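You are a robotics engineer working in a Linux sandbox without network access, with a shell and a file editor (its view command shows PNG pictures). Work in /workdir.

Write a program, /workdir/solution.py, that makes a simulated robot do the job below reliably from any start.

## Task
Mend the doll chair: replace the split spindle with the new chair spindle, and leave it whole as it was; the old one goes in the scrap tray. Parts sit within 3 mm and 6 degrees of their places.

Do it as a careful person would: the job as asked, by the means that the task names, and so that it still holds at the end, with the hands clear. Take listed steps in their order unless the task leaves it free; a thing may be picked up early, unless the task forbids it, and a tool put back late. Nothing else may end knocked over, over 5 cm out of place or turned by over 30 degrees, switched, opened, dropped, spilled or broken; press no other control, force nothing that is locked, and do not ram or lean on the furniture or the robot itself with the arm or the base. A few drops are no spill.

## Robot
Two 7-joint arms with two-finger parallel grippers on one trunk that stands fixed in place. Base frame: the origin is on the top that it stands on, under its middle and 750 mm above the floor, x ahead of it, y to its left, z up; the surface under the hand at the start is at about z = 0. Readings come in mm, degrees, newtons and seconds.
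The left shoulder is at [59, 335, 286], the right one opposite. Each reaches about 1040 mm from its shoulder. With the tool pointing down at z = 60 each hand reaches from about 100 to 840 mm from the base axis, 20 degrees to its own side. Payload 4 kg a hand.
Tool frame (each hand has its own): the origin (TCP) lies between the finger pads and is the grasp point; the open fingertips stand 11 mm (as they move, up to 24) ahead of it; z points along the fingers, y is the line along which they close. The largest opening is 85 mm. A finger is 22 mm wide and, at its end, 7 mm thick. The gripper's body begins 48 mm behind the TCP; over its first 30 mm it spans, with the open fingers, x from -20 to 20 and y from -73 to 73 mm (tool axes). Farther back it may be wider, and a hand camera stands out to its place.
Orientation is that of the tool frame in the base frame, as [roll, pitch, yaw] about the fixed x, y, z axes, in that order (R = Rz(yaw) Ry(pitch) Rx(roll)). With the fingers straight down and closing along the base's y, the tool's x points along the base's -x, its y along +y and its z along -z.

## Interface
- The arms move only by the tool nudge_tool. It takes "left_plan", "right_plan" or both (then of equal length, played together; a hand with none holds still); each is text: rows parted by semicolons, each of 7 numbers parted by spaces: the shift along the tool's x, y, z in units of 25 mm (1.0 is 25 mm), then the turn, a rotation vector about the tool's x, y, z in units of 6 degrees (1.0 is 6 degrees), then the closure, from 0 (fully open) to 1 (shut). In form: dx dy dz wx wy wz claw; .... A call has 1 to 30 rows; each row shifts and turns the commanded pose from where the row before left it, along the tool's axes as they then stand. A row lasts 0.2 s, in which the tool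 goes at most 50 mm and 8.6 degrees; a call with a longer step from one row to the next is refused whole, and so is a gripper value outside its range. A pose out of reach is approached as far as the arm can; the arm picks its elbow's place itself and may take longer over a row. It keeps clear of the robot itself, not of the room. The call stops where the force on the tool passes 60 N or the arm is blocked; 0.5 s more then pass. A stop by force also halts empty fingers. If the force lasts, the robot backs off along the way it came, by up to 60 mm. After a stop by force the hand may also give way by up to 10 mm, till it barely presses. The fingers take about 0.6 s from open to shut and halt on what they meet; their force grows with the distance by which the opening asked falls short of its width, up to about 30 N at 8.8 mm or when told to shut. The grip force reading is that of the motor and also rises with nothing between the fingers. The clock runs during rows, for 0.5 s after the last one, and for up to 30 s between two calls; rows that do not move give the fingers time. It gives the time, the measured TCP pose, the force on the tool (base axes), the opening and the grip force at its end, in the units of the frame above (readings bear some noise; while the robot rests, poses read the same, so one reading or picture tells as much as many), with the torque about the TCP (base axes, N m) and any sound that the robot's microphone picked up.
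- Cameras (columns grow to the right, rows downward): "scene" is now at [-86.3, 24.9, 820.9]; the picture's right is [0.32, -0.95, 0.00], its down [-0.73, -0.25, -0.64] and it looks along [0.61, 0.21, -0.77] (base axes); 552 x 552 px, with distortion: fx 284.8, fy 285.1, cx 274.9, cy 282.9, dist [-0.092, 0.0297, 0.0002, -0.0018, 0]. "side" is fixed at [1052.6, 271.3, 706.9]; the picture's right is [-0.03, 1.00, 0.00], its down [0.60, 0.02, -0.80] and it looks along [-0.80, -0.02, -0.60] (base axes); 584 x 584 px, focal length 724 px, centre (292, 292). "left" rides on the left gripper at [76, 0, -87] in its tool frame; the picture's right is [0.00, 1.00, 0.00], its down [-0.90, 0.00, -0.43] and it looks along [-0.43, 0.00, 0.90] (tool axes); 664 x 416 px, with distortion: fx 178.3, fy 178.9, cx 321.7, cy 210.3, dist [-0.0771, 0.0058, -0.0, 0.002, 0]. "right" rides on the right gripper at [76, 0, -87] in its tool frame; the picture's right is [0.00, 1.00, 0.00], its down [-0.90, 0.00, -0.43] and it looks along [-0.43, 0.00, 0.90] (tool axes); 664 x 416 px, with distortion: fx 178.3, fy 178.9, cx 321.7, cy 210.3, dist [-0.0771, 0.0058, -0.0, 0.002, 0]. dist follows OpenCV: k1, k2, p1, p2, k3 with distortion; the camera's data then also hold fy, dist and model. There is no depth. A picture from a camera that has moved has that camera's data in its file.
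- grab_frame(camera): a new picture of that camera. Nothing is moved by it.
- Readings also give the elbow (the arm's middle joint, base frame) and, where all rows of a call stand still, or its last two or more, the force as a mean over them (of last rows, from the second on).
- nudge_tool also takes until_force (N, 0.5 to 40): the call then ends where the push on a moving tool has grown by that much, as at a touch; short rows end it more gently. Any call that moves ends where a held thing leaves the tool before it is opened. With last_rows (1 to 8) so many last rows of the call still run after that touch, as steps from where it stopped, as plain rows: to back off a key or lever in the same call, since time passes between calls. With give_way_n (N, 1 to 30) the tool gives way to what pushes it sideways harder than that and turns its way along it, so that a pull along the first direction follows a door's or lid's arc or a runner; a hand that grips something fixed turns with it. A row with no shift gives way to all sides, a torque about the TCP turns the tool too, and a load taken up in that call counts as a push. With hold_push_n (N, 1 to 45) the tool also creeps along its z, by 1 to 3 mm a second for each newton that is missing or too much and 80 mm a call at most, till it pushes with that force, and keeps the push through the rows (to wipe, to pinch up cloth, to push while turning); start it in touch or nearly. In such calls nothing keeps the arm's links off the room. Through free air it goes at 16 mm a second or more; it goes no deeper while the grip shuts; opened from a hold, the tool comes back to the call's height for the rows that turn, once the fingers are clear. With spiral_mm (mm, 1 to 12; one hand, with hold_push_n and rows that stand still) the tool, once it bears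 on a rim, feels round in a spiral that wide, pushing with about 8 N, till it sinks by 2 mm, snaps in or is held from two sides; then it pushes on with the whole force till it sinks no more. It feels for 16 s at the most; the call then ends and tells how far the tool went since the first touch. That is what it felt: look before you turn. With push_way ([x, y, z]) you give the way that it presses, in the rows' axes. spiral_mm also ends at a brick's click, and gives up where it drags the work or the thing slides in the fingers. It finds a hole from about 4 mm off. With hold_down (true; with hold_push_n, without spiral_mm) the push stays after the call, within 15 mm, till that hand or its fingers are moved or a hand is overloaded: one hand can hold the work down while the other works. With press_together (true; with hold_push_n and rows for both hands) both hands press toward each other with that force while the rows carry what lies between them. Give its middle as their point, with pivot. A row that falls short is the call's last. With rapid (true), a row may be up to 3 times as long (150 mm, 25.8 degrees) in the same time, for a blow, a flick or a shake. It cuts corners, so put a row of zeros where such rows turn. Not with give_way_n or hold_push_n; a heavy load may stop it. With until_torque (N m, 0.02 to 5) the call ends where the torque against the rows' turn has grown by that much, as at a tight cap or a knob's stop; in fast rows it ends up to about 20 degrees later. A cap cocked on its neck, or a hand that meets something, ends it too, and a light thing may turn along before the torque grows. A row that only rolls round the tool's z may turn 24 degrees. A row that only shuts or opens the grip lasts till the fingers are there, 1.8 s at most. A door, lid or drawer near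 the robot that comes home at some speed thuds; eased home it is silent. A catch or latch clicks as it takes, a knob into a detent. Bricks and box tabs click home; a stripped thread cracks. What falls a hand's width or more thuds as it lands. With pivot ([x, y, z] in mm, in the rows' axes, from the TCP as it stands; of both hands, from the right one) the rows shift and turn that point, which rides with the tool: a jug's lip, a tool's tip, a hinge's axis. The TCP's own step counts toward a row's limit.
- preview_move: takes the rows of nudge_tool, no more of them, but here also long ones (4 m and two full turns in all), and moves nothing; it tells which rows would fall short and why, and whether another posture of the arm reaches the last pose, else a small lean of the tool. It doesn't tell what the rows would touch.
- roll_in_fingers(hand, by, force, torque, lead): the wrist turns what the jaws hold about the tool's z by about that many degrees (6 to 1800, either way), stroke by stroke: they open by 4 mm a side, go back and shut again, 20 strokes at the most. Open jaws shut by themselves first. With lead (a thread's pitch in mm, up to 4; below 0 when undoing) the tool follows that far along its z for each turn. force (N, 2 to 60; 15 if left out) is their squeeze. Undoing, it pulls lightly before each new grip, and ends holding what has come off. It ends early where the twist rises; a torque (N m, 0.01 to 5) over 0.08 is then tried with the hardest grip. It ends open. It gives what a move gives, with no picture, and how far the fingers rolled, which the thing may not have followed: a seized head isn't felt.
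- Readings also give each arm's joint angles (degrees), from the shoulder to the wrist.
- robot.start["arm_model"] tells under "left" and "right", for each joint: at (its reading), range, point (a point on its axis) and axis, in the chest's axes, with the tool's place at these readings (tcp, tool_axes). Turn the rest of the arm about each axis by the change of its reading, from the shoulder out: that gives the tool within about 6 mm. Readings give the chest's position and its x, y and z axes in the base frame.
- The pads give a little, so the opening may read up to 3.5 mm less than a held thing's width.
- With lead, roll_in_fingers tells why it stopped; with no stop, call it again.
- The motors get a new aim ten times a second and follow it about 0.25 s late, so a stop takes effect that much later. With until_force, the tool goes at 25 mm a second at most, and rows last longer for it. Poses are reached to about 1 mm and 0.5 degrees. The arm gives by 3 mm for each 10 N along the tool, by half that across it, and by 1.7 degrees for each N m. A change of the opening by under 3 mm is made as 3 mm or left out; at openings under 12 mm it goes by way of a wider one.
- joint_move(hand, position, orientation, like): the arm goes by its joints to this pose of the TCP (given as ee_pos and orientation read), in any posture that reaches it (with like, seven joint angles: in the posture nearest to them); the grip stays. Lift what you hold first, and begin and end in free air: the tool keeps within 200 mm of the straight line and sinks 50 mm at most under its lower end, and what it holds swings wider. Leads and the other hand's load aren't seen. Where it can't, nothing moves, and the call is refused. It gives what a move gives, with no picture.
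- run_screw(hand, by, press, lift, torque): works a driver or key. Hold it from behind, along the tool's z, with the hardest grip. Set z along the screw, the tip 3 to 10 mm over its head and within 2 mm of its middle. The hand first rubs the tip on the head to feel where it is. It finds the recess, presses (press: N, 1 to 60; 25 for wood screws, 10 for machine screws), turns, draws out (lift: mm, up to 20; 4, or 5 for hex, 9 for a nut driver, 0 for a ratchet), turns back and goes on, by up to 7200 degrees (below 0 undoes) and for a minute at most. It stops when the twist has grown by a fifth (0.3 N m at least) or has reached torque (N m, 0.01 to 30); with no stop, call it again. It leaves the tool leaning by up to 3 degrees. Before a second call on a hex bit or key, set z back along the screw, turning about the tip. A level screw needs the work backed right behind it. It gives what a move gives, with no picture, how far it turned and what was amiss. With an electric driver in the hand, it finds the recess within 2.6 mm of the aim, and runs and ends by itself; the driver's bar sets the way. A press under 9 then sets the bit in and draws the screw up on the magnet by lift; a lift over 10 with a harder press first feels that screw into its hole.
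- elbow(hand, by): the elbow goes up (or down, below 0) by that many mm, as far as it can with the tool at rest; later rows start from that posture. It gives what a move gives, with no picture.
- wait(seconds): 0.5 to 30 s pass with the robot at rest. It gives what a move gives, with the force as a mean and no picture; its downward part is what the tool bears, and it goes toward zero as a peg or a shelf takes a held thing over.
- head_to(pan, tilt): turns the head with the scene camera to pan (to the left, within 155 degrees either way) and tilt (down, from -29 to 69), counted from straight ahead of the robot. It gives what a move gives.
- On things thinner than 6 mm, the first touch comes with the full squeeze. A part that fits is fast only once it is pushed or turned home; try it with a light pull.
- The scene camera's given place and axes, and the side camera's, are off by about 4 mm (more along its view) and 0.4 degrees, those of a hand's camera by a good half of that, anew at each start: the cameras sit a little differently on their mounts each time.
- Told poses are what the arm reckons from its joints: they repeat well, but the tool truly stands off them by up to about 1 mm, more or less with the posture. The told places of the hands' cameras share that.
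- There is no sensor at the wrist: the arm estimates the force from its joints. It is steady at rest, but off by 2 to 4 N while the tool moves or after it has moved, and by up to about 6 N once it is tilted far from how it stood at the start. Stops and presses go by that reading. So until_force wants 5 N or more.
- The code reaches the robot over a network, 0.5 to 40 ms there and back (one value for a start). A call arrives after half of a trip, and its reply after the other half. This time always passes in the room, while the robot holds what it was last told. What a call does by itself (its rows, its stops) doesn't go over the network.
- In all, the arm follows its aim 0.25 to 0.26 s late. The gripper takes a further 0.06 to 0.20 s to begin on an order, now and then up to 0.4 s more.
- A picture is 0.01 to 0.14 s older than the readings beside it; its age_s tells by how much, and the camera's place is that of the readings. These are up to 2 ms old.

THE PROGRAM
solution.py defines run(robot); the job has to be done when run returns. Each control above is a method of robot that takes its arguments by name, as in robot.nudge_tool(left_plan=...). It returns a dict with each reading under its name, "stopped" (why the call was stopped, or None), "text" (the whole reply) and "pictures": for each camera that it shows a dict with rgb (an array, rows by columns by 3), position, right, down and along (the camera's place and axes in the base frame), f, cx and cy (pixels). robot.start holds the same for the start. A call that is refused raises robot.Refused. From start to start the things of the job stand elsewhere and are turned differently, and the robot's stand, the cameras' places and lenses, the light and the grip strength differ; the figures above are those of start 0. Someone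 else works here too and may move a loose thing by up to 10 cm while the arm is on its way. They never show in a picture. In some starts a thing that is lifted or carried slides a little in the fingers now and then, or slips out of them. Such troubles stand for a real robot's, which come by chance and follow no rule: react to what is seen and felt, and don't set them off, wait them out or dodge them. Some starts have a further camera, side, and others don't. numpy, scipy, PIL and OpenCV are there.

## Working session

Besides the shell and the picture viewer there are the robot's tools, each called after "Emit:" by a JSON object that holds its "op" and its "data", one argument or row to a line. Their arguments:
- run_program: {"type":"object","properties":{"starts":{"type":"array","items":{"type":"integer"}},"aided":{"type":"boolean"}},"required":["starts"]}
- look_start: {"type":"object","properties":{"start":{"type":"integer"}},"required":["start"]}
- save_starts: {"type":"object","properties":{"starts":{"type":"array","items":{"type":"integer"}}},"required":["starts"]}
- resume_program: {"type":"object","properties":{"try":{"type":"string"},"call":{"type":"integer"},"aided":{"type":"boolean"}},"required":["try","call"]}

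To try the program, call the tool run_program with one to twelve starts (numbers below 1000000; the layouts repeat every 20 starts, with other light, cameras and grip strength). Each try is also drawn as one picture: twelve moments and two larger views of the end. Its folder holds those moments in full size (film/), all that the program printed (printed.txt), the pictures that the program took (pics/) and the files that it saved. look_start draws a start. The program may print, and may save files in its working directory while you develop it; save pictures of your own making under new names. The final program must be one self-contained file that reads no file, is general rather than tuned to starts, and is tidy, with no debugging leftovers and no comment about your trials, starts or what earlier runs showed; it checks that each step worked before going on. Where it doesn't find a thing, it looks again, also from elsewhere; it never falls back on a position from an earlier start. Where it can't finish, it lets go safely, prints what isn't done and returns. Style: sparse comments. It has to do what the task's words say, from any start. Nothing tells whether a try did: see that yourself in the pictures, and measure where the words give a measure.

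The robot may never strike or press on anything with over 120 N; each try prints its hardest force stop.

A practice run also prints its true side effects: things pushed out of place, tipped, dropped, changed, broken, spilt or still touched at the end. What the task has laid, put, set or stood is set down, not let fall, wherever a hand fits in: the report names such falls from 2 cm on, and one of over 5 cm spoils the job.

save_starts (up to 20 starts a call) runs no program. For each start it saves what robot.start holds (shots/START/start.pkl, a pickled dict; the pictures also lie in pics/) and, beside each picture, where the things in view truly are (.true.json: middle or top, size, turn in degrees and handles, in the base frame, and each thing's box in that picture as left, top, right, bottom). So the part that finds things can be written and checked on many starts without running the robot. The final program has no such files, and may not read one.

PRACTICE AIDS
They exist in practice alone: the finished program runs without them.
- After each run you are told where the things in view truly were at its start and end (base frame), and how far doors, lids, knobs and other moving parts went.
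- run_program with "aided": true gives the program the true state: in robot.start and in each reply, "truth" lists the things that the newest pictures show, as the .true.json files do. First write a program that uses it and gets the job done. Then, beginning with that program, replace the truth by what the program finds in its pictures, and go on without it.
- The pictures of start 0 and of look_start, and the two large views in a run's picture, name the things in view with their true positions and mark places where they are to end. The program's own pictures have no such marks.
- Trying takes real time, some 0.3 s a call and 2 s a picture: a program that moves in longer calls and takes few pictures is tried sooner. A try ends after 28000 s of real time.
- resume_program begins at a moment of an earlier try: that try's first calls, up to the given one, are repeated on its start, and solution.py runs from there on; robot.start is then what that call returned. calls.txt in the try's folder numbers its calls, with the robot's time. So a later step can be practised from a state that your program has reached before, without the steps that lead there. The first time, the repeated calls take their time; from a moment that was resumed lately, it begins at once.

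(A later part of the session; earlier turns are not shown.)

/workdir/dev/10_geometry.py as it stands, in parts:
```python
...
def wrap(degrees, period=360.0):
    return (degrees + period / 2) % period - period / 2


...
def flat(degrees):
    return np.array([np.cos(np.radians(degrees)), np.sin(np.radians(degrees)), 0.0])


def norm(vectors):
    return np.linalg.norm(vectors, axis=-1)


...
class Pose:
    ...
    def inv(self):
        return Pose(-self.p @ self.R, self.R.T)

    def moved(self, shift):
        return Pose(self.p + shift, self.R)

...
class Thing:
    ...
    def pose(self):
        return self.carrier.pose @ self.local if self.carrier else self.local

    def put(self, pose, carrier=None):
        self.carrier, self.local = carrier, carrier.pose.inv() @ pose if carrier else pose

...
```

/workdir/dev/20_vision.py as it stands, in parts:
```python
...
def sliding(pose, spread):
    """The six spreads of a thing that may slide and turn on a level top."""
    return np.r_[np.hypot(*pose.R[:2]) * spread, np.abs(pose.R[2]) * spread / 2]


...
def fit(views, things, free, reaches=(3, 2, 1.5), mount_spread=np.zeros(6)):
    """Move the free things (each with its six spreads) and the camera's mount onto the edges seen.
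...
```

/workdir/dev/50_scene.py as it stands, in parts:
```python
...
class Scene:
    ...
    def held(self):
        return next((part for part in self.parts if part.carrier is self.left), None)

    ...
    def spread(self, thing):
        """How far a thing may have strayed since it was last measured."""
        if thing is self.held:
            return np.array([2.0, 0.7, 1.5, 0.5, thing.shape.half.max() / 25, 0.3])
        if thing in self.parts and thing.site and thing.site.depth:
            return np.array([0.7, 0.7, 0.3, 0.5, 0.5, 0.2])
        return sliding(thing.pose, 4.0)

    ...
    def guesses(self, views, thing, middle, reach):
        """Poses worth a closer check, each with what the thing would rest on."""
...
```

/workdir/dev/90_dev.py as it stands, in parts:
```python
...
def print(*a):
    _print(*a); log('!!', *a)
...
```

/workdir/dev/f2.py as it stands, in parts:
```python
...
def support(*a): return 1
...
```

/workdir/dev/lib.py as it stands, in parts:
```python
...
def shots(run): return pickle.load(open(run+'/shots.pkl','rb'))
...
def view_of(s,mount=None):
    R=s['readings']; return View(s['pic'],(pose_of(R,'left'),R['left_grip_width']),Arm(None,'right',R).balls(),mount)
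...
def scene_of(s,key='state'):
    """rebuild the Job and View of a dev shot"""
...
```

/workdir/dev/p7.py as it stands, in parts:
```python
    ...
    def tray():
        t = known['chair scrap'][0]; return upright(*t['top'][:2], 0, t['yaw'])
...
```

View /workdir/pics/a1.png

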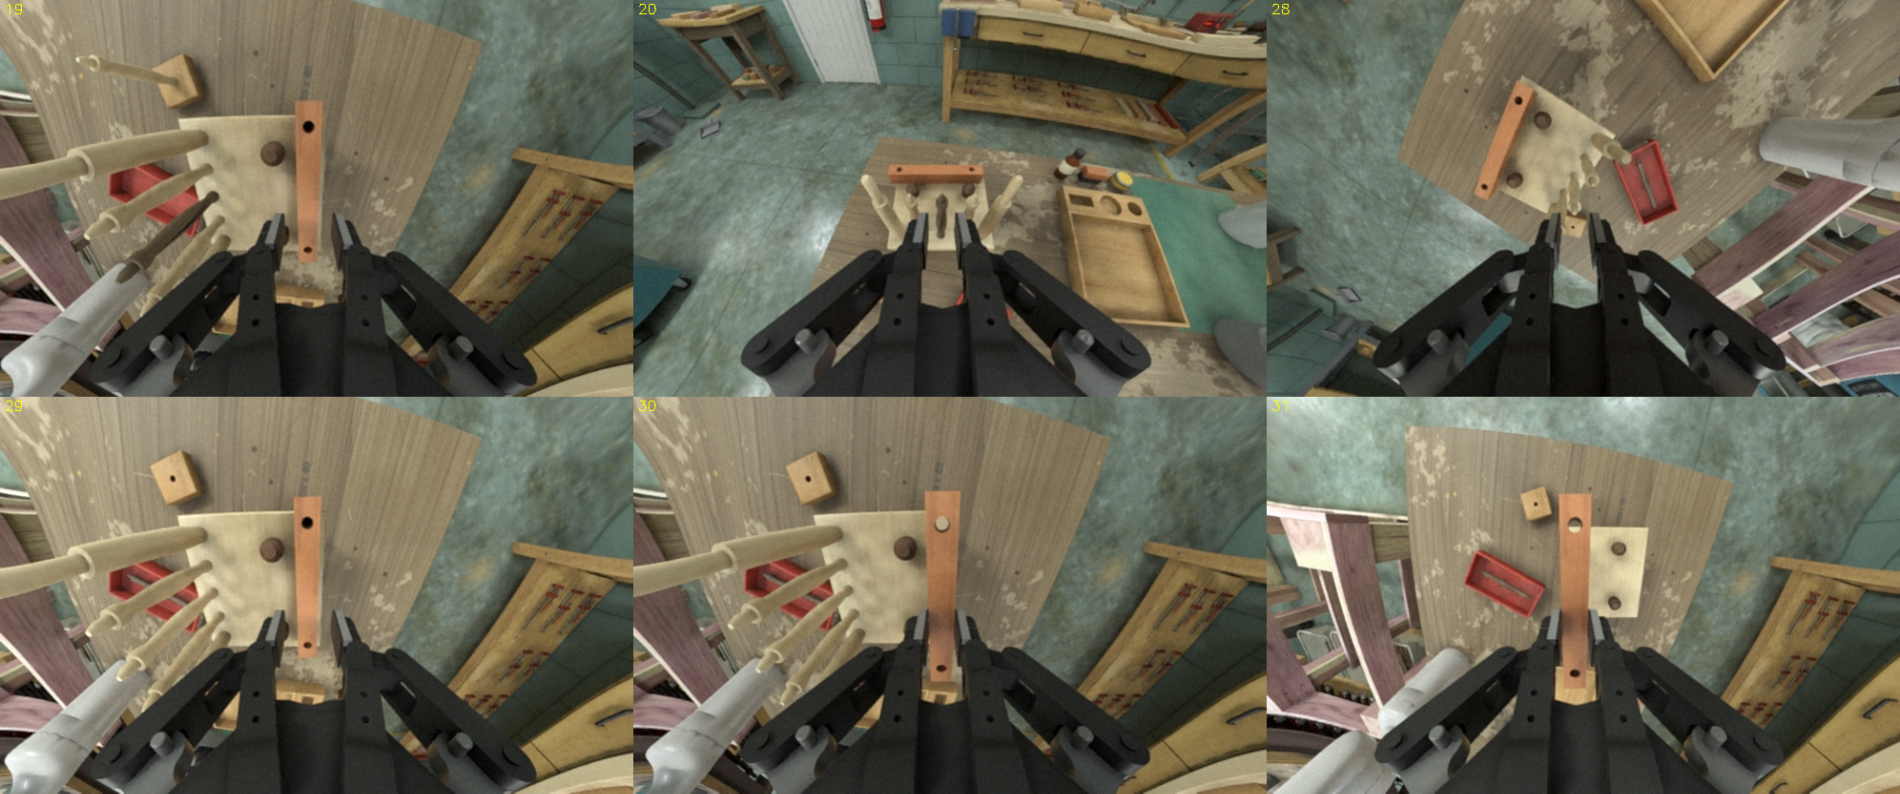

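```bash
cd /workdir/dev; sed -n '1,/^    20 /p' ../runs/023_start37/log.txt | cut -c1-150 | tail -32; cat > slips2.py <<'EOF'
exec(open('lib.py').read())
import sys
TRUE = {'finial': 'walnut finial', 'new spindle': 'chair spindle', 'chair': 'doll chair'}
for run in sorted(sum([glob.glob(f'/workdir/runs/{a}_*') for a in sys.argv[1:]],[])):
    prev=None
    for k,s in enumerate(shots(run)):
        j,v,E=scene_of(s) 
        if not j.held: prev=None; continue
        c=[x for x in s['truth'] if x['name']==TRUE.get(j.held.name,j.held.name)]
        if not c: continue
        c=min(c,key=lambda x:norm(x['centre']-j.held.pose.p)); l=j.left.pose.inv()(c['centre'])
        if prev is None: prev=j.held.local.p
        dt=wrap(c['tilt'],180)-j.held.pose.lean
        if norm(l-prev)>3.2: print(run[-11:],k,j.held.name,s['tag'],'slid',(l-prev).round(),'tilt',c['tilt'],round(j.held.pose.lean),'w',s['readings']['left_grip_width'])
        prev=l
EOF
export OMP_NUM_THREADS=1; python3 slips2.py 021 022 023; cat slips.py; python3 slips.py | head -30
```

```text
  ? detect spindle holder 5 True 0.35 [518.3 492.5   0. ] 0 e [-1.3 -0.5  0. ] 10s
  ? detect oil bottle 5 False False [0. 0. 0.] 0 e [478. -25.   0.] 9s
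step 17 33.7 finial  -> (-45, -71, 114.5) w 39.5 [-42  47 -85  72  47  98  77]
    5 chair s0.62 d0.2/0.0 e[-0.2  0.   0. ]
  press [-0.6 -2.1 19. ] [533.9 309.6 126.1]
    6 chair s0.42 d0.4/0.1 e[-0.7  0.1 -1. ] finia s0.51 d0.1/0.1 e[-0.7 -0.   0.5]
      # 48 94.6 nudge heard: pop
    7 chair s0.58 d0.3/0.1 e[-0.3  0.1 -1. ] finia s0.48 d0.6/0.1 e[-0.3 -0.2  0.5]
      # 66 114.3 nudge heard: pop
step 73 124.9 finial  -> (-45, -71, 114.5) w 38.0 [ -28   28  -34   75   15   82 -104]
    8 chair s0.56 d0.1/0.1 e[-0.3  0.2  0. ] finia s0.52 d0.5/0.1 e[-0.6  0.5 -0. ]
    9 finia* s0.41 d0.4/0.0 e[-0.9  0.4 -0.1]
step 84 136.7 finial held -> (-45, -71, 114.5) w 20.8 [ -22   19  -36   92   12   73 -115]
    10 chair s0.30 d0.7/0.2 e[0.2 0.4 0. ] finia* s0.24 d0.5/0.0 e[ 0.9 -0.2  0.8]
      # 91 148.5 nudge stopped in row 13 (left hand): touch
    11 chair s0.34 d0.4/0.1 e[0.2 0.1 0. ] finia s0.52 d0.4/0.1 e[-0.1 -0.1  0.5]
step 95 151.8 finial  -> (45, -71, 114.5) w 38.0 [-23  40 -52  90  34  66 -45]
    12 chair s0.48 d0.5/0.1 e[-0.3 -0.   0. ] finia s0.41 d0.3/0.1 e[-0.  -0.5 -0. ]
    13 finia* s0.29 d0.8/0.0 e[ 0.  -0.1 -0.2]
step 108 166.8 finial held -> (45, -71, 114.5) w 20.8 [-39  35 -56  77  29  82 -25]
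    14 chair s0.65 d0.7/0.1 e[ 0.3 -0.8  0. ] finia* s0.25 d0.5/0.0 e[0.5 0.1 0.2]
      # 117 178.9 nudge stopped in row 13 (left hand): touch
    15 chair s0.59 d0.1/0.1 e[ 0.1 -0.9  0. ] finia s0.61 d1.1/0.1 e[0.1 0.2 0.5]
step 121 182.2 crest rail  -> (0, -102, 116.0) w 38.0 [-28  45 -49  80  35  70 -34]
    16 chair s0.62 d0.5/0.1 e[-0.3 -0.7  0. ] crest s0.71 d0.4/0.2 e[-0.5 -0.7  0. ]
    17 crest* s0.75 d0.5/0.4 e[-0.6 -0.4  0.9]
step 133 197.6 crest rail held -> (0, -102, 116.0) w 20.0 [-32  26 -45  85  19  77 -69]
    18 chair s0.39 d0.8/0.2 e[-0.8 -0.1  0. ] crest* s0.77 d0.7/0.8 e[ 0.  -0.7  1.2]
      # 141 210.5 nudge stopped in row 24 (left hand): touch
    19 chair s0.41 d0.9/0.2 e[-0.3  0.3  0. ] crest s0.17 d0.6/0.2 e[5.3 7.3 0. ]
step 145 213.6 split spindle  -> (0, 0, 20) w 36.4 [-16  42 -38  79  27  68 -80]
    20 chair s0.53 d0.5/0.1 e[-0.1  0.8  0. ] split s0.74 d0.7/0.2 e[-0.2  0.9  0. ]
022_start24 17 crest rail confirm chair,crest rail slid [  2.  -0. -46.] tilt 2 2 w 20.9
022_start28 20 split spindle confirm scrap tray,split spindle slid [ 1. -4.  1.] tilt 84 84 w 12.0
022_start28 26 new spindle confirm chair,new spindle slid [-3. -1. -0.] tilt 5 0 w 12.0
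022_start28 27 new spindle confirm chair,new spindle slid [-4.  0. -1.] tilt 11 0 w 12.0
022_start37 43 finial confirm chair,finial slid [1. 1. 7.] tilt 1 0 w 20.8
023_start28 22 split spindle confirm scrap tray,split spindle slid [ 1. -3.  1.] tilt 84 84 w 12.0
023_start37 30 crest rail confirm crest rail slid [ 8. -0. 16.] tilt 0 0 w 20.0
023_start37 32 crest rail confirm chair,crest rail slid [  3.  -0. -13.] tilt 0 0 w 20.0
import sys,glob
for f in('10_geometry.py','20_vision.py','overlay.py','data.py'): exec(open(f).read())
NOM={'walnut finial':(0,15.5),'crest rail':(0,18),'chair spindle':(0,56)}
for d in sorted(glob.glob(sys.argv[1])):
    out=[]
    for s in pickle.load(open(d+'/shots.pkl','rb')):
        r=s['readings']; T=pose_of(r,'left')
        name={'popped':'walnut finial','heldfinial':'walnut finial','parkfinial':'walnut finial','finialover':'walnut finial','heldrail':'crest rail','parkrail':'crest rail','railover':'crest rail','heldnew':'chair spindle','insert':'chair spindle'}.get(s['tag'])
        if not name: continue
        c=[(T.inv()(t['centre'])-[0,0,NOM[name][1]],t['tilt']) for t in s['truth'] if t['name']==name]
        if not c: out.append((s['tag'],'unseen',r['left_grip_width'])); continue
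        e,tilt=min(c,key=lambda e:norm(e[0]))
        if norm(e)>2.2 or tilt>1: out.append((s['tag'],e.round(1).tolist(),tilt,r['left_grip_width']))
    print(d[-7:],out)Traceback (most recent call last):
  File "/workdir/dev/slips.py", line 4, in <module>
    for d in sorted(glob.glob(sys.argv[1])):
                              ~~~~~~~~^^^
IndexError: list index out of range
```

```bash
cd /workdir/dev; cat > b1.py <<'EOF'
exec(open('lib.py').read())
import sys
for run in sorted(glob.glob('/workdir/runs/02[23]_*'))[int(sys.argv[1])::2]:
    S=shots(run); k0=next(k for k,s in enumerate(S) if s['tag']!='survey'); j,_,E=scene_of(S[k0]); j.bottle.lost=True
    V=[]
    for s in S[k0-5:k0]:
        v=view_of(s,j.mount); v.table=s['table']; V.append(v)
    b=[t for s in S[:5] for t in s['truth'] if t['name']=='oil bottle'][0]['centre']; j.bottle.lost=False; out=[]
    for pose,_ in j.guesses(V,j.bottle,j.tray.pose.p,350):
        j.bottle.put(pose); d0=norm(pose.p[:2]-b[:2]); fit(V,j.things,{j.bottle:sliding(pose,8.)},(4,3,2,1.5)); out.append(f"{d0:.0f}>{norm(j.bottle.pose.p[:2]-b[:2]):.0f}:{support(V,j.things,j.bottle):.2f}")
    print(run[-11:],round(norm(j.tray.pose.p[:2]-b[:2])),out)
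EOF
export OMP_NUM_THREADS=1; (python3 b1.py 0 > /tmp/a 2>&1 & python3 b1.py 1 > /tmp/b 2>&1; wait); cat /tmp/a /tmp/b
```

```text
022_start24 372 ['366>368:0.03', '431>431:0.04', '67>68:0.04', '178>177:0.06']
022_start35 468 ['409>412:0.06', '883>876:0.07', '303>300:0.06', '263>265:0.04']
022_start37 448 ['405>402:0.05', '365>368:0.04', '357>362:0.04', '881>879:0.04']
023_start24 372 ['369>371:0.03', '435>436:0.05', '67>67:0.04', '178>177:0.06']
023_start37 448 ['405>402:0.05', '366>367:0.04', '881>879:0.05', '432>432:0.07']
023_start39 421 ['182>181:0.07', '305>311:0.10', '106>107:0.04', '505>504:0.04']
022_start28 180 ['3>8:0.30', '13>3:0.23', '17>2:0.11', '18>20:0.03']
022_start36 165 ['2>3:0.27', '308>315:0.05', '17>12:0.03', '281>283:0.03']
022_start38 150 ['2>3:0.35', '16>2:0.22', '15>2:0.33', '307>314:0.06']
023_start28 179 ['3>7:0.31', '14>4:0.23', '17>5:0.07', '75>81:0.05']
023_start38 150 ['5>2:0.36', '15>2:0.34', '309>316:0.06', '20>17:0.03']
023_start40 377 ['83>88:0.03', '277>277:0.03', '111>116:0.05', '128>129:0.03']
```

```bash
cd /workdir/dev; cat > e1.py <<'EOF'
# supports: present vs absent
exec(open('lib.py').read())
import sys,collections
rng=np.random.default_rng(0); D=collections.defaultdict(list)
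for run in sorted(glob.glob('/workdir/runs/02[23]_*')):
    if run.endswith('022_start24'): continue
    for k,s in enumerate(shots(run)):
        if 'after' not in s: continue
        j,v,E=scene_of(s)
        for i in s['things']:
            t=E[i]
            if t is j.held: continue
            b=t.local; fit([v],j.things,{t:j.spread(t)},(4,2.5,1.5)); good=t.local
            key=t.name+(str(t.sites.index(t.site)) if getattr(t,'site',None) else '')
            D[key,'present'].append(support([v],j.things,t))
            for _ in range(2):
                t.put(t.pose.moved(flat(rng.uniform(0,360))*rng.uniform(20,70)),t.carrier)
                fit([v],j.things,{t:j.spread(t)},(4,2.5,1.5)); D[key,'absent'].append(support([v],j.things,t)); t.local=good
for key in sorted({k for k,_ in D}):
    print(f'{key:16}',len(D[key,'present']),np.percentile(D[key,'present'],[0,3,10,50]).round(2),' absent',np.percentile(D[key,'absent'],[50,90,97,100]).round(2))
EOF
export OMP_NUM_THREADS=1; time python3 e1.py
```

```text
chair            278 [0.22 0.29 0.34 0.47]  absent [0.04 0.07 0.1  0.16]
crest rail0      25 [0.62 0.62 0.63 0.7 ]  absent [0.02 0.13 0.21 0.28]
crest rail2      21 [0.16 0.16 0.62 0.73]  absent [0.02 0.09 0.22 0.27]
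finial0          71 [0.   0.01 0.34 0.49]  absent [0.02 0.04 0.06 0.07]
finial2          43 [0.49 0.52 0.53 0.61]  absent [0.01 0.03 0.05 0.09]
new spindle0     11 [0.26 0.27 0.27 0.36]  absent [0.03 0.06 0.08 0.09]
new spindle1     15 [0.06 0.09 0.16 0.28]  absent [0.04 0.08 0.09 0.1 ]
scrap tray       22 [0.15 0.22 0.29 0.58]  absent [0.04 0.08 0.13 0.29]
spindle holder   11 [0.33 0.34 0.37 0.43]  absent [0.04 0.06 0.07 0.07]
split spindle0   11 [0.39 0.43 0.53 0.67]  absent [0.04 0.08 0.13 0.14]
split spindle1   11 [0.22 0.22 0.23 0.35]  absent [0.02 0.08 0.13 0.2 ]
real	2m46.155s
user	2m45.142s
sys	0m0.543s
```

```bash
cd /workdir/dev; wc -l *.py; cat mk.sh
```

```text
   198 10_geometry.py
   248 20_vision.py
   250 30_motion.py
   100 40_plan.py
   231 50_scene.py
   291 60_job.py
    67 90_dev.py
    10 a1.py
    19 a2.py
    15 a3.py
    13 a4.py
    17 a5.py
    13 a6.py
    27 a7.py
     6 a8.py
    15 a9.py
    11 b1.py
    24 c1.py
    19 c2.py
    13 data.py
    20 e1.py
    25 f1.py
    60 f2.py
    65 lib.py
    13 mont.py
    23 overlay.py
    23 p1.py
    33 p2.py
    25 p3.py
    27 p4.py
    31 p5.py
    28 p6.py
   169 p7.py
    16 p8.py
    55 probe_lib.py
     4 q.py
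    17 rect.py
    14 slips.py
    15 slips2.py
    20 sm.py
    15 t1.py
    17 t2.py
     8 t3.py
     5 t4.py
    29 t5.py
    16 v1.py
    20 v2.py
  2380 total
#!/bin/bash
# mk.sh [extra files]: no args -> final program
cd /workdir/dev; cat 10_geometry.py 20_vision.py 30_motion.py 40_plan.py 50_scene.py 60_job.py "$@" > ../solution.py; python3 -m py_compile ../solution.py && rm -rf ../__pycache__
```

```bash
cd /workdir/dev; cat 10_geometry.py 20_vision.py
```

```text
"""Mend the doll chair: swap its split spindle for the new one and put it together again.

The left hand does the work and measures with its camera; the right hand holds the chair
down while the snap-fit finials are pulled off. Lengths are in mm, angles in degrees.
"""
import contextlib
import functools
import itertools
import re
from dataclasses import dataclass

import cv2
import numpy as np
from scipy.spatial.distance import cdist
from scipy.spatial.transform import Rotation

UP = np.array([0.0, 0.0, 1.0])


def spin(axis, degrees):
    return Rotation.from_euler(axis, degrees, degrees=True).as_matrix()


def wrap(degrees, period=360.0):
    return (degrees + period / 2) % period - period / 2


def bearing(vector):
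    return float(np.degrees(np.arctan2(vector[1], vector[0])))


def flat(degrees):
    return np.array([np.cos(np.radians(degrees)), np.sin(np.radians(degrees)), 0.0])


def norm(vectors):
    return np.linalg.norm(vectors, axis=-1)


def angle(first, second):
    return float(np.degrees(np.arctan2(norm(np.cross(first, second)), first @ second)))


class Pose:
    """A rigid frame. pose @ other chains frames, pose(points) maps points out of it."""

    def __init__(self, p=(0, 0, 0), R=None):
        self.p = np.array(p, float)
        self.R = np.eye(3) if R is None else np.array(R, float)

    def __matmul__(self, other):
        return Pose(self(other.p), self.R @ other.R)

    def __call__(self, points):
        return np.asarray(points, float) @ self.R.T + self.p

    def inv(self):
        return Pose(-self.p @ self.R, self.R.T)

    def moved(self, shift):
        return Pose(self.p + shift, self.R)

    def stepped(self, six):
        """Shifted and turned in its own axes."""
        return self @ Pose(six[:3], Rotation.from_rotvec(six[3:], degrees=True).as_matrix())

    def gap(self, other):
        """Distance and angle to another frame."""
        turn = Rotation.from_matrix(self.R.T @ other.R).magnitude()
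        return float(norm(self.p - other.p)), float(np.degrees(turn))

    @property
    def yaw(self):
        return bearing(self.R[:, 0])

    @property
    def lean(self):
        return angle(self.R[:, 2], UP * np.sign(self.R[2, 2] + 1e-9))


def upright(x, y, z=0.0, yaw=0.0):
    return Pose([x, y, z], spin("z", yaw))


def chain(start, end, radius):
    """Spheres (x, y, z, radius) along a line."""
    count = int(norm(np.subtract(end, start)) / radius) + 2
    return np.c_[np.linspace(start, end, count), np.full(count, radius)]


def placed(pose, balls):
    return np.c_[pose(balls[:, :3]), balls[:, 3]]


def clearance(balls, others):
    """How far a set of spheres, or each of a stack of sets, keeps from others."""
    gaps = (cdist(balls[..., :3].reshape(-1, 3), others[:, :3]) - others[:, 3]).min(1)
    return np.min(gaps.reshape(balls.shape[:-1]) - balls[..., 3], -1)


class Shape:
    """A solid of stacked rings: round ones (z, radius) or square ones (z, half x, half y)."""

    def __init__(self, colour, rings, wall=0.0):
        self.colour, self.wall = colour, wall
        self.rings = rings = np.array(rings, float)
        self.round = rings.shape[1] == 2
        if self.round:
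            outline = np.array([flat(a)[:2] for a in range(0, 360, 15)])
        else:
            outline = np.array([[1, 1], [-1, 1], [-1, -1], [1, -1]])
        self.half = np.r_[np.broadcast_to(rings[:, 1:].max(0), 2), np.abs(rings[:, 0]).max()]
        grid = np.array([np.c_[outline * ring[1:], np.full(len(outline), ring[0])] for ring in rings])
        ahead = np.roll(grid, -1, 1)
        sides = np.cross(ahead[:-1] - grid[:-1], grid[1:] - grid[:-1])
        cap = np.broadcast_to(UP, (1, len(outline), 3))
        faces = np.concatenate([-cap, sides, cap])

        def joined(around, along):
            return np.concatenate([around.reshape(-1, 3), along.reshape(-1, 3)])

        self.starts, self.ends = joined(grid, grid[:-1]), joined(ahead, grid[1:])
        self.faces = joined(faces[:-1], sides), joined(faces[1:], np.roll(sides, 1, 1))

    def distance(self, points, hollow=True):
        """About how far points are from the surface; below 0 inside."""
        x, y, z = np.moveaxis(points, -1, 0)
        wide, long = (np.interp(z, self.rings[:, 0], self.rings[:, k]) for k in (1, -1))
        sides = [np.hypot(x, y) - wide] if self.round else [np.abs(x) - wide, np.abs(y) - long]
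        over = np.stack([*sides, np.abs(z) - self.half[2]], -1)
        distance = norm(np.maximum(over, 0)) + np.minimum(over.max(-1), 0)
        if self.wall and hollow:
            return np.maximum(distance, np.minimum(-np.maximum(*sides), z + self.half[2]) - self.wall)
        return distance

    def balls(self):
        """Spheres along the longest axis."""
        radius = self.half.min() * (1 if self.round else 1.5)
        end = np.eye(3)[np.argmax(self.half)] * (self.half.max() - radius / 2)
        return chain(-end, end, radius)

    def outline(self, eye, spacing):
        """Points on the silhouette seen from eye, their tangents and outward directions."""
        ray = eye - self.starts
        first, second = (np.sum(normal * ray, 1) > 0 for normal in self.faces)
        edges = np.flatnonzero(first != second)
        spans = (self.ends - self.starts)[edges]
        seen = np.cumsum(norm(np.cross(spans, ray[edges])) / norm(ray[edges]) ** 2)
        marks = np.arange(spacing / 2, seen[-1], spacing)
        where = np.interp(marks, np.r_[0, seen], np.arange(len(seen) + 1))
        index = where.astype(int)
        outward = sum(f[edges] / norm(f[edges])[:, None] for f in self.faces)
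        points = self.starts[edges][index] + (where - index)[:, None] * spans[index]
        return points, (spans / norm(spans)[:, None])[index], outward[index]


def mirrored(rings):
    return [(-z, *size) for z, *size in reversed(rings)] + list(rings)


SPINDLE_RINGS = mirrored([(8, 7), (39, 4.7), (45, 6), (51, 6), (51.1, 3.6), (56, 3.6), (63, 1.7)])
SPINDLE = Shape("maple", SPINDLE_RINGS)
SPLIT = Shape("split", SPINDLE_RINGS)
FINIAL = Shape("walnut", [(-11.5, 10.2), (3.6, 10.5), (11.5, 4.8)])
RAIL = Shape("cherry", mirrored([(13, 78, 10)]))
SEAT = Shape("maple", mirrored([(5.5, 78, 70), (7.5, 76, 68)]))
POST = Shape("maple", [(-70, 8), (-38, 9.5), (32, 8), (32.1, 4.5), (66, 4.5), (70, 2.5)])
LEGS = Shape("maple", mirrored([(44, 78, 70)]))
TRAY = Shape("red", mirrored([(13.5, 42.5, 82.5), (15, 41, 81)]), wall=5)
HOLDER = Shape("oak", mirrored([(8.5, 26, 26), (10, 24.5, 24.5)]))
HOLDER_TOP = Shape("oak", mirrored([(0.2, 25.4, 25.4)]))
BOTTLE = [(Shape("amber", mirrored([(8, 17)])), upright(0, 0, 8)),
          (Shape("maple", mirrored([(14, 17.5)])), upright(0, 0, 30)),
          (Shape("amber", [(-14, 17), (0, 17), (14, 8)]), upright(0, 0, 58)),
          (Shape("black", mirrored([(8, 10.5)])), upright(0, 0, 81))]


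class Thing:
    """Shapes fixed to one frame, which may ride on another thing or in a hand."""

    def __init__(self, name, *pieces):
        self.name = name
        self.pieces = [piece if isinstance(piece, tuple) else (piece, Pose()) for piece in pieces]
        self.shape = self.pieces[0][0]
        self.carrier, self.local, self.lost = None, Pose(), True

    @property
    def pose(self):
        return self.carrier.pose @ self.local if self.carrier else self.local

    def put(self, pose, carrier=None):
        self.carrier, self.local = carrier, carrier.pose.inv() @ pose if carrier else pose

    def rides(self, other):
        return self is other or (isinstance(self.carrier, Thing) and self.carrier.rides(other))

    def bodies(self):
        return [(shape, self.pose @ place) for shape, place in self.pieces]


MIX = np.array([[1, -1.45, 0.45], [0, 1, -1], [1 / 3, 1 / 3, 1 / 3]])
COLOURS = {  # against the table, logarithmic: redness and yellowness, their spreads, range of lightness
    "maple": ([-0.03, 0.05], [0.03, 0.09], [0.2, 1.0]),
    "split": ([0.02, 0.02], [0.05, 0.08], [-0.7, -0.2]),
    "walnut": ([0.09, 0.05], [0.045, 0.08], [-1.1, -0.25]),
    "cherry": ([0.17, 0.12], [0.045, 0.08], [-0.3, 0.3]),
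    "oak": ([0.02, 0.16], [0.03, 0.05], [0.0, 0.45]),
    "amber": ([0.16, 0.24], [0.06, 0.1], [-1.1, -0.45]),
    "black": ([-0.02, -0.13], [0.03, 0.06], [-0.9, -0.2]),
    "red": ([0.65, -0.02], [0.2, 0.12], [-1.0, 0.0]),
}


def lattice(middle, reach, step):
    line = np.arange(-(reach // step), reach // step + 1) * step
    return np.stack(np.meshgrid(middle[0] + line, middle[1] + line, [0.0]), -1)[:, :, 0]


def fingertip(opening):
    """How far the fingertips stand ahead of the TCP."""
    return float(np.interp(opening, [0, 21, 43, 65, 85], [24.4, 24.0, 22.0, 17.5, 11.0]))


def in_gripper(points, opening):
    """Which points, in tool axes, lie in the fingers, their links or the gripper's body."""
    x, y, z = np.abs(points[..., 0]), np.abs(points[..., 1]), points[..., 2]
    tip, gap = fingertip(opening), opening / 2
    pads = (z < tip + 2) & (x < 13) & (y > gap - 0.5) & (y < gap + 10 + 0.4 * (tip - z))
    links = (z < tip - 30) & (x < 21) & (y < 78) & (y > np.interp(z, [-48, tip - 30], [5, gap]))
    body = ((z < -46) & (x < 22) & (y < 75)) | ((z < -70) & (np.hypot(x, y) < 42))
    return (z > -150) & (pads | links | body)


class View:
    """One picture with its camera, and what of the robot stands in its way."""

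    def __init__(self, picture, grip=None, balls=(), mount=None):
        self.rgb = picture["rgb"].astype(np.float32) + 12
        axes = np.column_stack([picture["right"], picture["down"], picture["along"]])
        self.told = Pose(picture["position"], Rotation.from_matrix(axes).as_matrix())
        self.camera = self.told @ (mount or Pose())
        self.focal = np.array([picture["f"], picture.get("fy", picture["f"])])
        self.centre = np.array([picture["cx"], picture["cy"]]) - 0.5
        self.dist = picture.get("dist", np.zeros(5))
        self.grip, self.balls = grip, np.reshape(balls, (-1, 4))
        self.tone = np.log(cv2.GaussianBlur(self.rgb, (0, 0), 0.6))
        self.ceiling = np.percentile(self.tone, 99.9, (0, 1))
        self.table = None

    def balance(self, table, bodies):
        """Take the table's colour as the reference, given what it was before, if known."""
        spots = lattice(self.camera(300 * UP), 200 if table is None else 400, 12).reshape(-1, 3)
        tones = self.sample(self.tone, self.project(spots[self.sees(spots, bodies)]))
        if table is not None:
            tones = tones[norm((tones - table) @ MIX[:2].T * [2, 1]) < 0.08]
        self.table = np.linalg.solve(MIX, np.median(tones @ MIX.T, 0)) if len(tones) > 30 else table

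    def likeness(self, pixels, colour):
        """How like a colour the pixels are. A channel near saturation may truly be higher."""
        hue, spread, lightness = COLOURS[colour]
        tones = self.sample(self.tone, pixels)
        ideal = self.table + np.linalg.solve(MIX, [*hue, 0])
        room = np.interp(tones - self.ceiling, [-0.3, -0.12, -0.02], [0, 0.08, 0.5])
        misses = (np.clip(ideal + (tones - ideal)[..., 2:], tones, tones + room) - ideal) @ MIX.T
        misses[..., 2] -= np.clip(misses[..., 2], *lightness)
        return np.exp(-norm(misses / [*spread, 0.14]) ** 2 / 4)

    def project(self, points):
        local = self.camera.inv()(points)
        x, y = np.moveaxis(local[..., :2] / np.maximum(local[..., 2:], 1.0), -1, 0)
        k1, k2, p1, p2, k3 = self.dist
        r = np.minimum(x * x + y * y, 8.0)
        scale = 1 + r * (k1 + r * (k2 + r * k3))
        bent = [x * scale + 2 * p1 * x * y + p2 * (r + 2 * x * x),
                y * scale + 2 * p2 * x * y + p1 * (r + 2 * y * y)]
        return np.stack(bent, -1) * self.focal + self.centre

    @staticmethod
    def sample(image, pixels):
        grid = np.resize(pixels, (pixels.size // 512 + 1, 256, 2)).astype(np.float32)
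        found = cv2.remap(image, grid, None, cv2.INTER_LINEAR, borderMode=cv2.BORDER_REPLICATE)
        return found.reshape(-1, 3)[:pixels.size // 2].reshape(*pixels.shape[:-1], 3)

    def sees(self, points, bodies=()):
        """Which points are in the picture, with neither the robot nor one of bodies before them."""
        pixels = self.project(points)
        seen = np.all((pixels > 3) & (pixels < np.array(self.rgb.shape[1::-1]) - 4), -1)
        rays = points - self.camera.p
        depth = norm(rays)
        rays = rays / depth[:, None]
        seen &= rays @ self.camera.R[:, 2] > 0.4
        for *centre, radius in self.balls:
            reach = centre - self.camera.p
            nearest = np.clip(rays @ reach, 0, depth)
            seen &= norm(nearest[:, None] * rays - reach) > radius
        if self.grip:
            tool, opening = self.grip
            some = np.flatnonzero(seen & (pixels[:, 1] > self.centre[1]))
            steps = np.minimum(np.arange(30.0, 175.0, 5.0), depth[some, None])
            path = tool.inv()(self.camera.p + steps[..., None] * rays[some, None])
            seen[some] = ~in_gripper(path, opening).any(1)
        for shape, pose in bodies:
            reach = pose.p - self.camera.p
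            some = np.flatnonzero(seen & (norm(np.cross(rays, reach)) < norm(shape.half) + 1))
            steps = (rays[some] @ reach)[:, None] + np.linspace(-1, 1, 64) * norm(shape.half)
            steps = np.minimum(steps, depth[some, None] - 1)
            path = pose.inv()(self.camera.p + steps[..., None] * rays[some, None])
            seen[some] = shape.distance(path).min(1, initial=0) > -0.25
        return seen

    def outline(self, bodies, index):
        """A body's visible silhouette: its points, their pixels and outward normals."""
        shape, pose = bodies[index]
        local, tangents, outward = shape.outline(pose.inv()(self.camera.p), 1.5 / self.focal[0])
        points = pose(local)
        pixels = self.project(points)
        along = self.project(pose(local + 0.1 * tangents)) - pixels
        normals = along[:, ::-1] * [1, -1] / (norm(along)[:, None] + 1e-9)
        away = self.project(pose(local + 0.1 * outward)) - pixels
        normals *= np.sign(np.sum(normals * away, 1))[:, None]
        seen = self.sees(points, bodies)
        return points[seen], pixels[seen], normals[seen]

    def edges(self, pixels, normals, colour, reach):
        """How many pixels along each normal a body of that colour ends, and how sure that is."""
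        steps = np.arange(-reach - 1.5, reach + 1.6, 0.5)
        lines = pixels[:, None] + steps[:, None] * normals[:, None]
        beside = 0.8 * normals[:, None, ::-1] * [1, -1]
        profile = sum(self.sample(self.rgb, lines + k * beside) for k in (-1, 0, 1)) / 3
        profile = profile / np.exp(self.table) @ MIX.T * [3, 1, 1]
        rise = norm(profile[:, 3:] + profile[:, 2:-1] - profile[:, 1:-2] - profile[:, :-3]) / 2
        rise = (rise[:, 1:] + rise[:, :-1]) / 2
        before, at, after = rise[:, :-2], rise[:, 1:-1], rise[:, 2:]
        like = self.likeness(lines, colour)
        inner, outer = like[:, :-6], like[:, 6:]
        sure = ((at >= before) & (at > after)) * at ** 2 / (at ** 2 + 0.07 ** 2)
        sure *= (0.15 + 0.85 * inner) * np.clip(0.6 + inner - outer, 0.1, 1)
        shifts = steps[3:-3] + 0.25 * (after - before) / np.maximum(2 * at - before - after, 1e-6)
        best = np.arange(len(pixels)), np.argmax(sure * np.exp(-(steps[3:-3] / reach) ** 2), 1)
        return np.clip(shifts[best], -reach, reach), sure[best]

    def pulls(self, points, normals):
        """Pixels gained along each normal for a millimetre along each base axis."""
        here = self.project(points)
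        return np.stack([np.sum((self.project(points + axis / 10) - here) * normals, 1) * 10
                         for axis in np.eye(3)], 1)


def sliding(pose, spread):
    """The six spreads of a thing that may slide and turn on a level top."""
    return np.r_[np.hypot(*pose.R[:2]) * spread, np.abs(pose.R[2]) * spread / 2]


def levers(frame, points, pulls):
    return np.c_[pulls @ frame.R, np.radians(np.cross(points - frame.p, pulls)) @ frame.R]


def evidence(view, things, chosen, reach):
    """For each chosen thing's shapes: outline points, their normals, the edges' offsets and weights."""
    owners = [thing for thing in things for _ in thing.pieces]
    bodies = [body for thing in things for body in thing.bodies()]
    for index, owner in enumerate(owners):
        if any(owner.rides(thing) for thing in chosen):
            points, pixels, normals = view.outline(bodies, index)
            if len(points):
                yield owner, points, normals, *view.edges(pixels, normals, bodies[index][0].colour, reach)


def fit(views, things, free, reaches=(3, 2, 1.5), mount_spread=np.zeros(6)):
    """Move the free things (each with its six spreads) and the camera's mount onto the edges seen.

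    Blur makes an outline look a little wider or narrower, which is solved for as well.
    """
    spread = np.concatenate([*free.values(), mount_spread, np.full(len(free), 0.3)])
    total, kept = np.zeros(len(spread)), 6 * len(free) + 6
    for reach in reaches:
        rows, misses, weights = [], [], []
        for view in views:
            for owner, points, normals, shifts, sure in evidence(view, things, free, reach):
                pulls = view.pulls(points, normals)
                rows.append(np.hstack([*(levers(thing.pose, points, pulls) * owner.rides(thing) for thing in free),
                                       -levers(view.camera, points, pulls),
                                       np.tile([owner is thing for thing in free], (len(points), 1))]))
                misses.append(shifts)
                weights.append(sure)
        if not rows:
            return
        rows, misses, weights = np.vstack(rows) * spread, np.concatenate(misses), np.concatenate(weights)
        step = np.zeros(len(spread))
        for scale in np.geomspace(reach, 0.3 + reach / 8, 6):
            trust = weights / (1 + ((misses - rows @ step) / scale) ** 2) ** 2
            step = np.linalg.solve(rows.T @ (trust[:, None] * rows) + np.eye(len(spread)),
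                                   rows.T @ (trust * misses) - total)
        total[:kept] += step[:kept]
        *moves, remount = (step * spread)[:kept].reshape(-1, 6)
        for thing, move in zip(free, moves):
            thing.local = thing.local.stepped(move)
        for view in views:
            view.camera = view.camera.stepped(remount)


def support(views, things, thing):
    """How well the pictures bear out a thing's outline, from 0 to 1, on its worst side."""
    weights, ways = [np.zeros(0)], [np.zeros((0, 2))]
    for view in views:
        for _, points, normals, shifts, sure in evidence(view, things, [thing], 1.5):
            weights.append(sure * np.exp(-shifts ** 2 / 1.5))
            ways.append(view.pulls(points, normals)[:, :2])
    weights, ways = np.concatenate(weights), np.vstack(ways)
    facing = (ways @ np.array([flat(a)[:2] for a in range(0, 180, 15)]).T / norm(ways)[:, None]) ** 4
    mean = weights.sum() / (len(weights) + 6)
    return float(np.min((weights @ facing + 6 * mean) / (facing.sum(0) + 6)))


def sweep(views, bodies, others, middle, reach, step, count):
    """The likeliest places on the table for bodies that keep their heights and turn about z."""
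    grid = lattice(middle, reach, step)
    size = max(norm(pose.p[:2]) + norm(shape.half) for shape, pose in bodies) + 10
    patch = lattice([0, 0], size, step)
    layers = {}
    for shape, pose in bodies:
        key = shape.colour, round(pose.p[2])
        if key not in layers:
            spots = (grid + key[1] * UP).reshape(-1, 3)
            total, seen = np.zeros(len(spots)), np.zeros(len(spots))
            for view in views:
                some = view.sees(spots, others)
                total[some] += view.likeness(view.project(spots[some]), key[0])
                seen += some
            layers[key] = (total / (seen + 0.2)).reshape(grid.shape[:2]).astype(np.float32)
    scores, yaws = [], np.arange(0, 360, np.clip(np.degrees(1.5 * step / size), 4, 15))
    for yaw in yaws:
        kernels = dict.fromkeys(layers, 0.0)
        for shape, pose in bodies:
            local = (upright(0, 0, 0, yaw) @ pose).inv()(patch + pose.p[2] * UP)
            distance = shape.distance(local, hollow=False)
            core, rim = distance < 0, (distance > 3) & (distance < 10)
            weight = np.sqrt(core.sum())
            kernels[shape.colour, round(pose.p[2])] += weight * (core / core.sum() - 0.7 * rim / rim.sum())
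        scores.append(sum(cv2.filter2D(layers[key], -1, kernel) for key, kernel in kernels.items()))
    scores, found = np.array(scores), []
    for _ in range(count):
        turn, row, column = np.unravel_index(np.argmax(scores), scores.shape)
        found.append(upright(*grid[row, column, :2], 0, yaws[turn]))
        scores[:, norm(grid - grid[row, column]) < 15] = -np.inf
    return found
```

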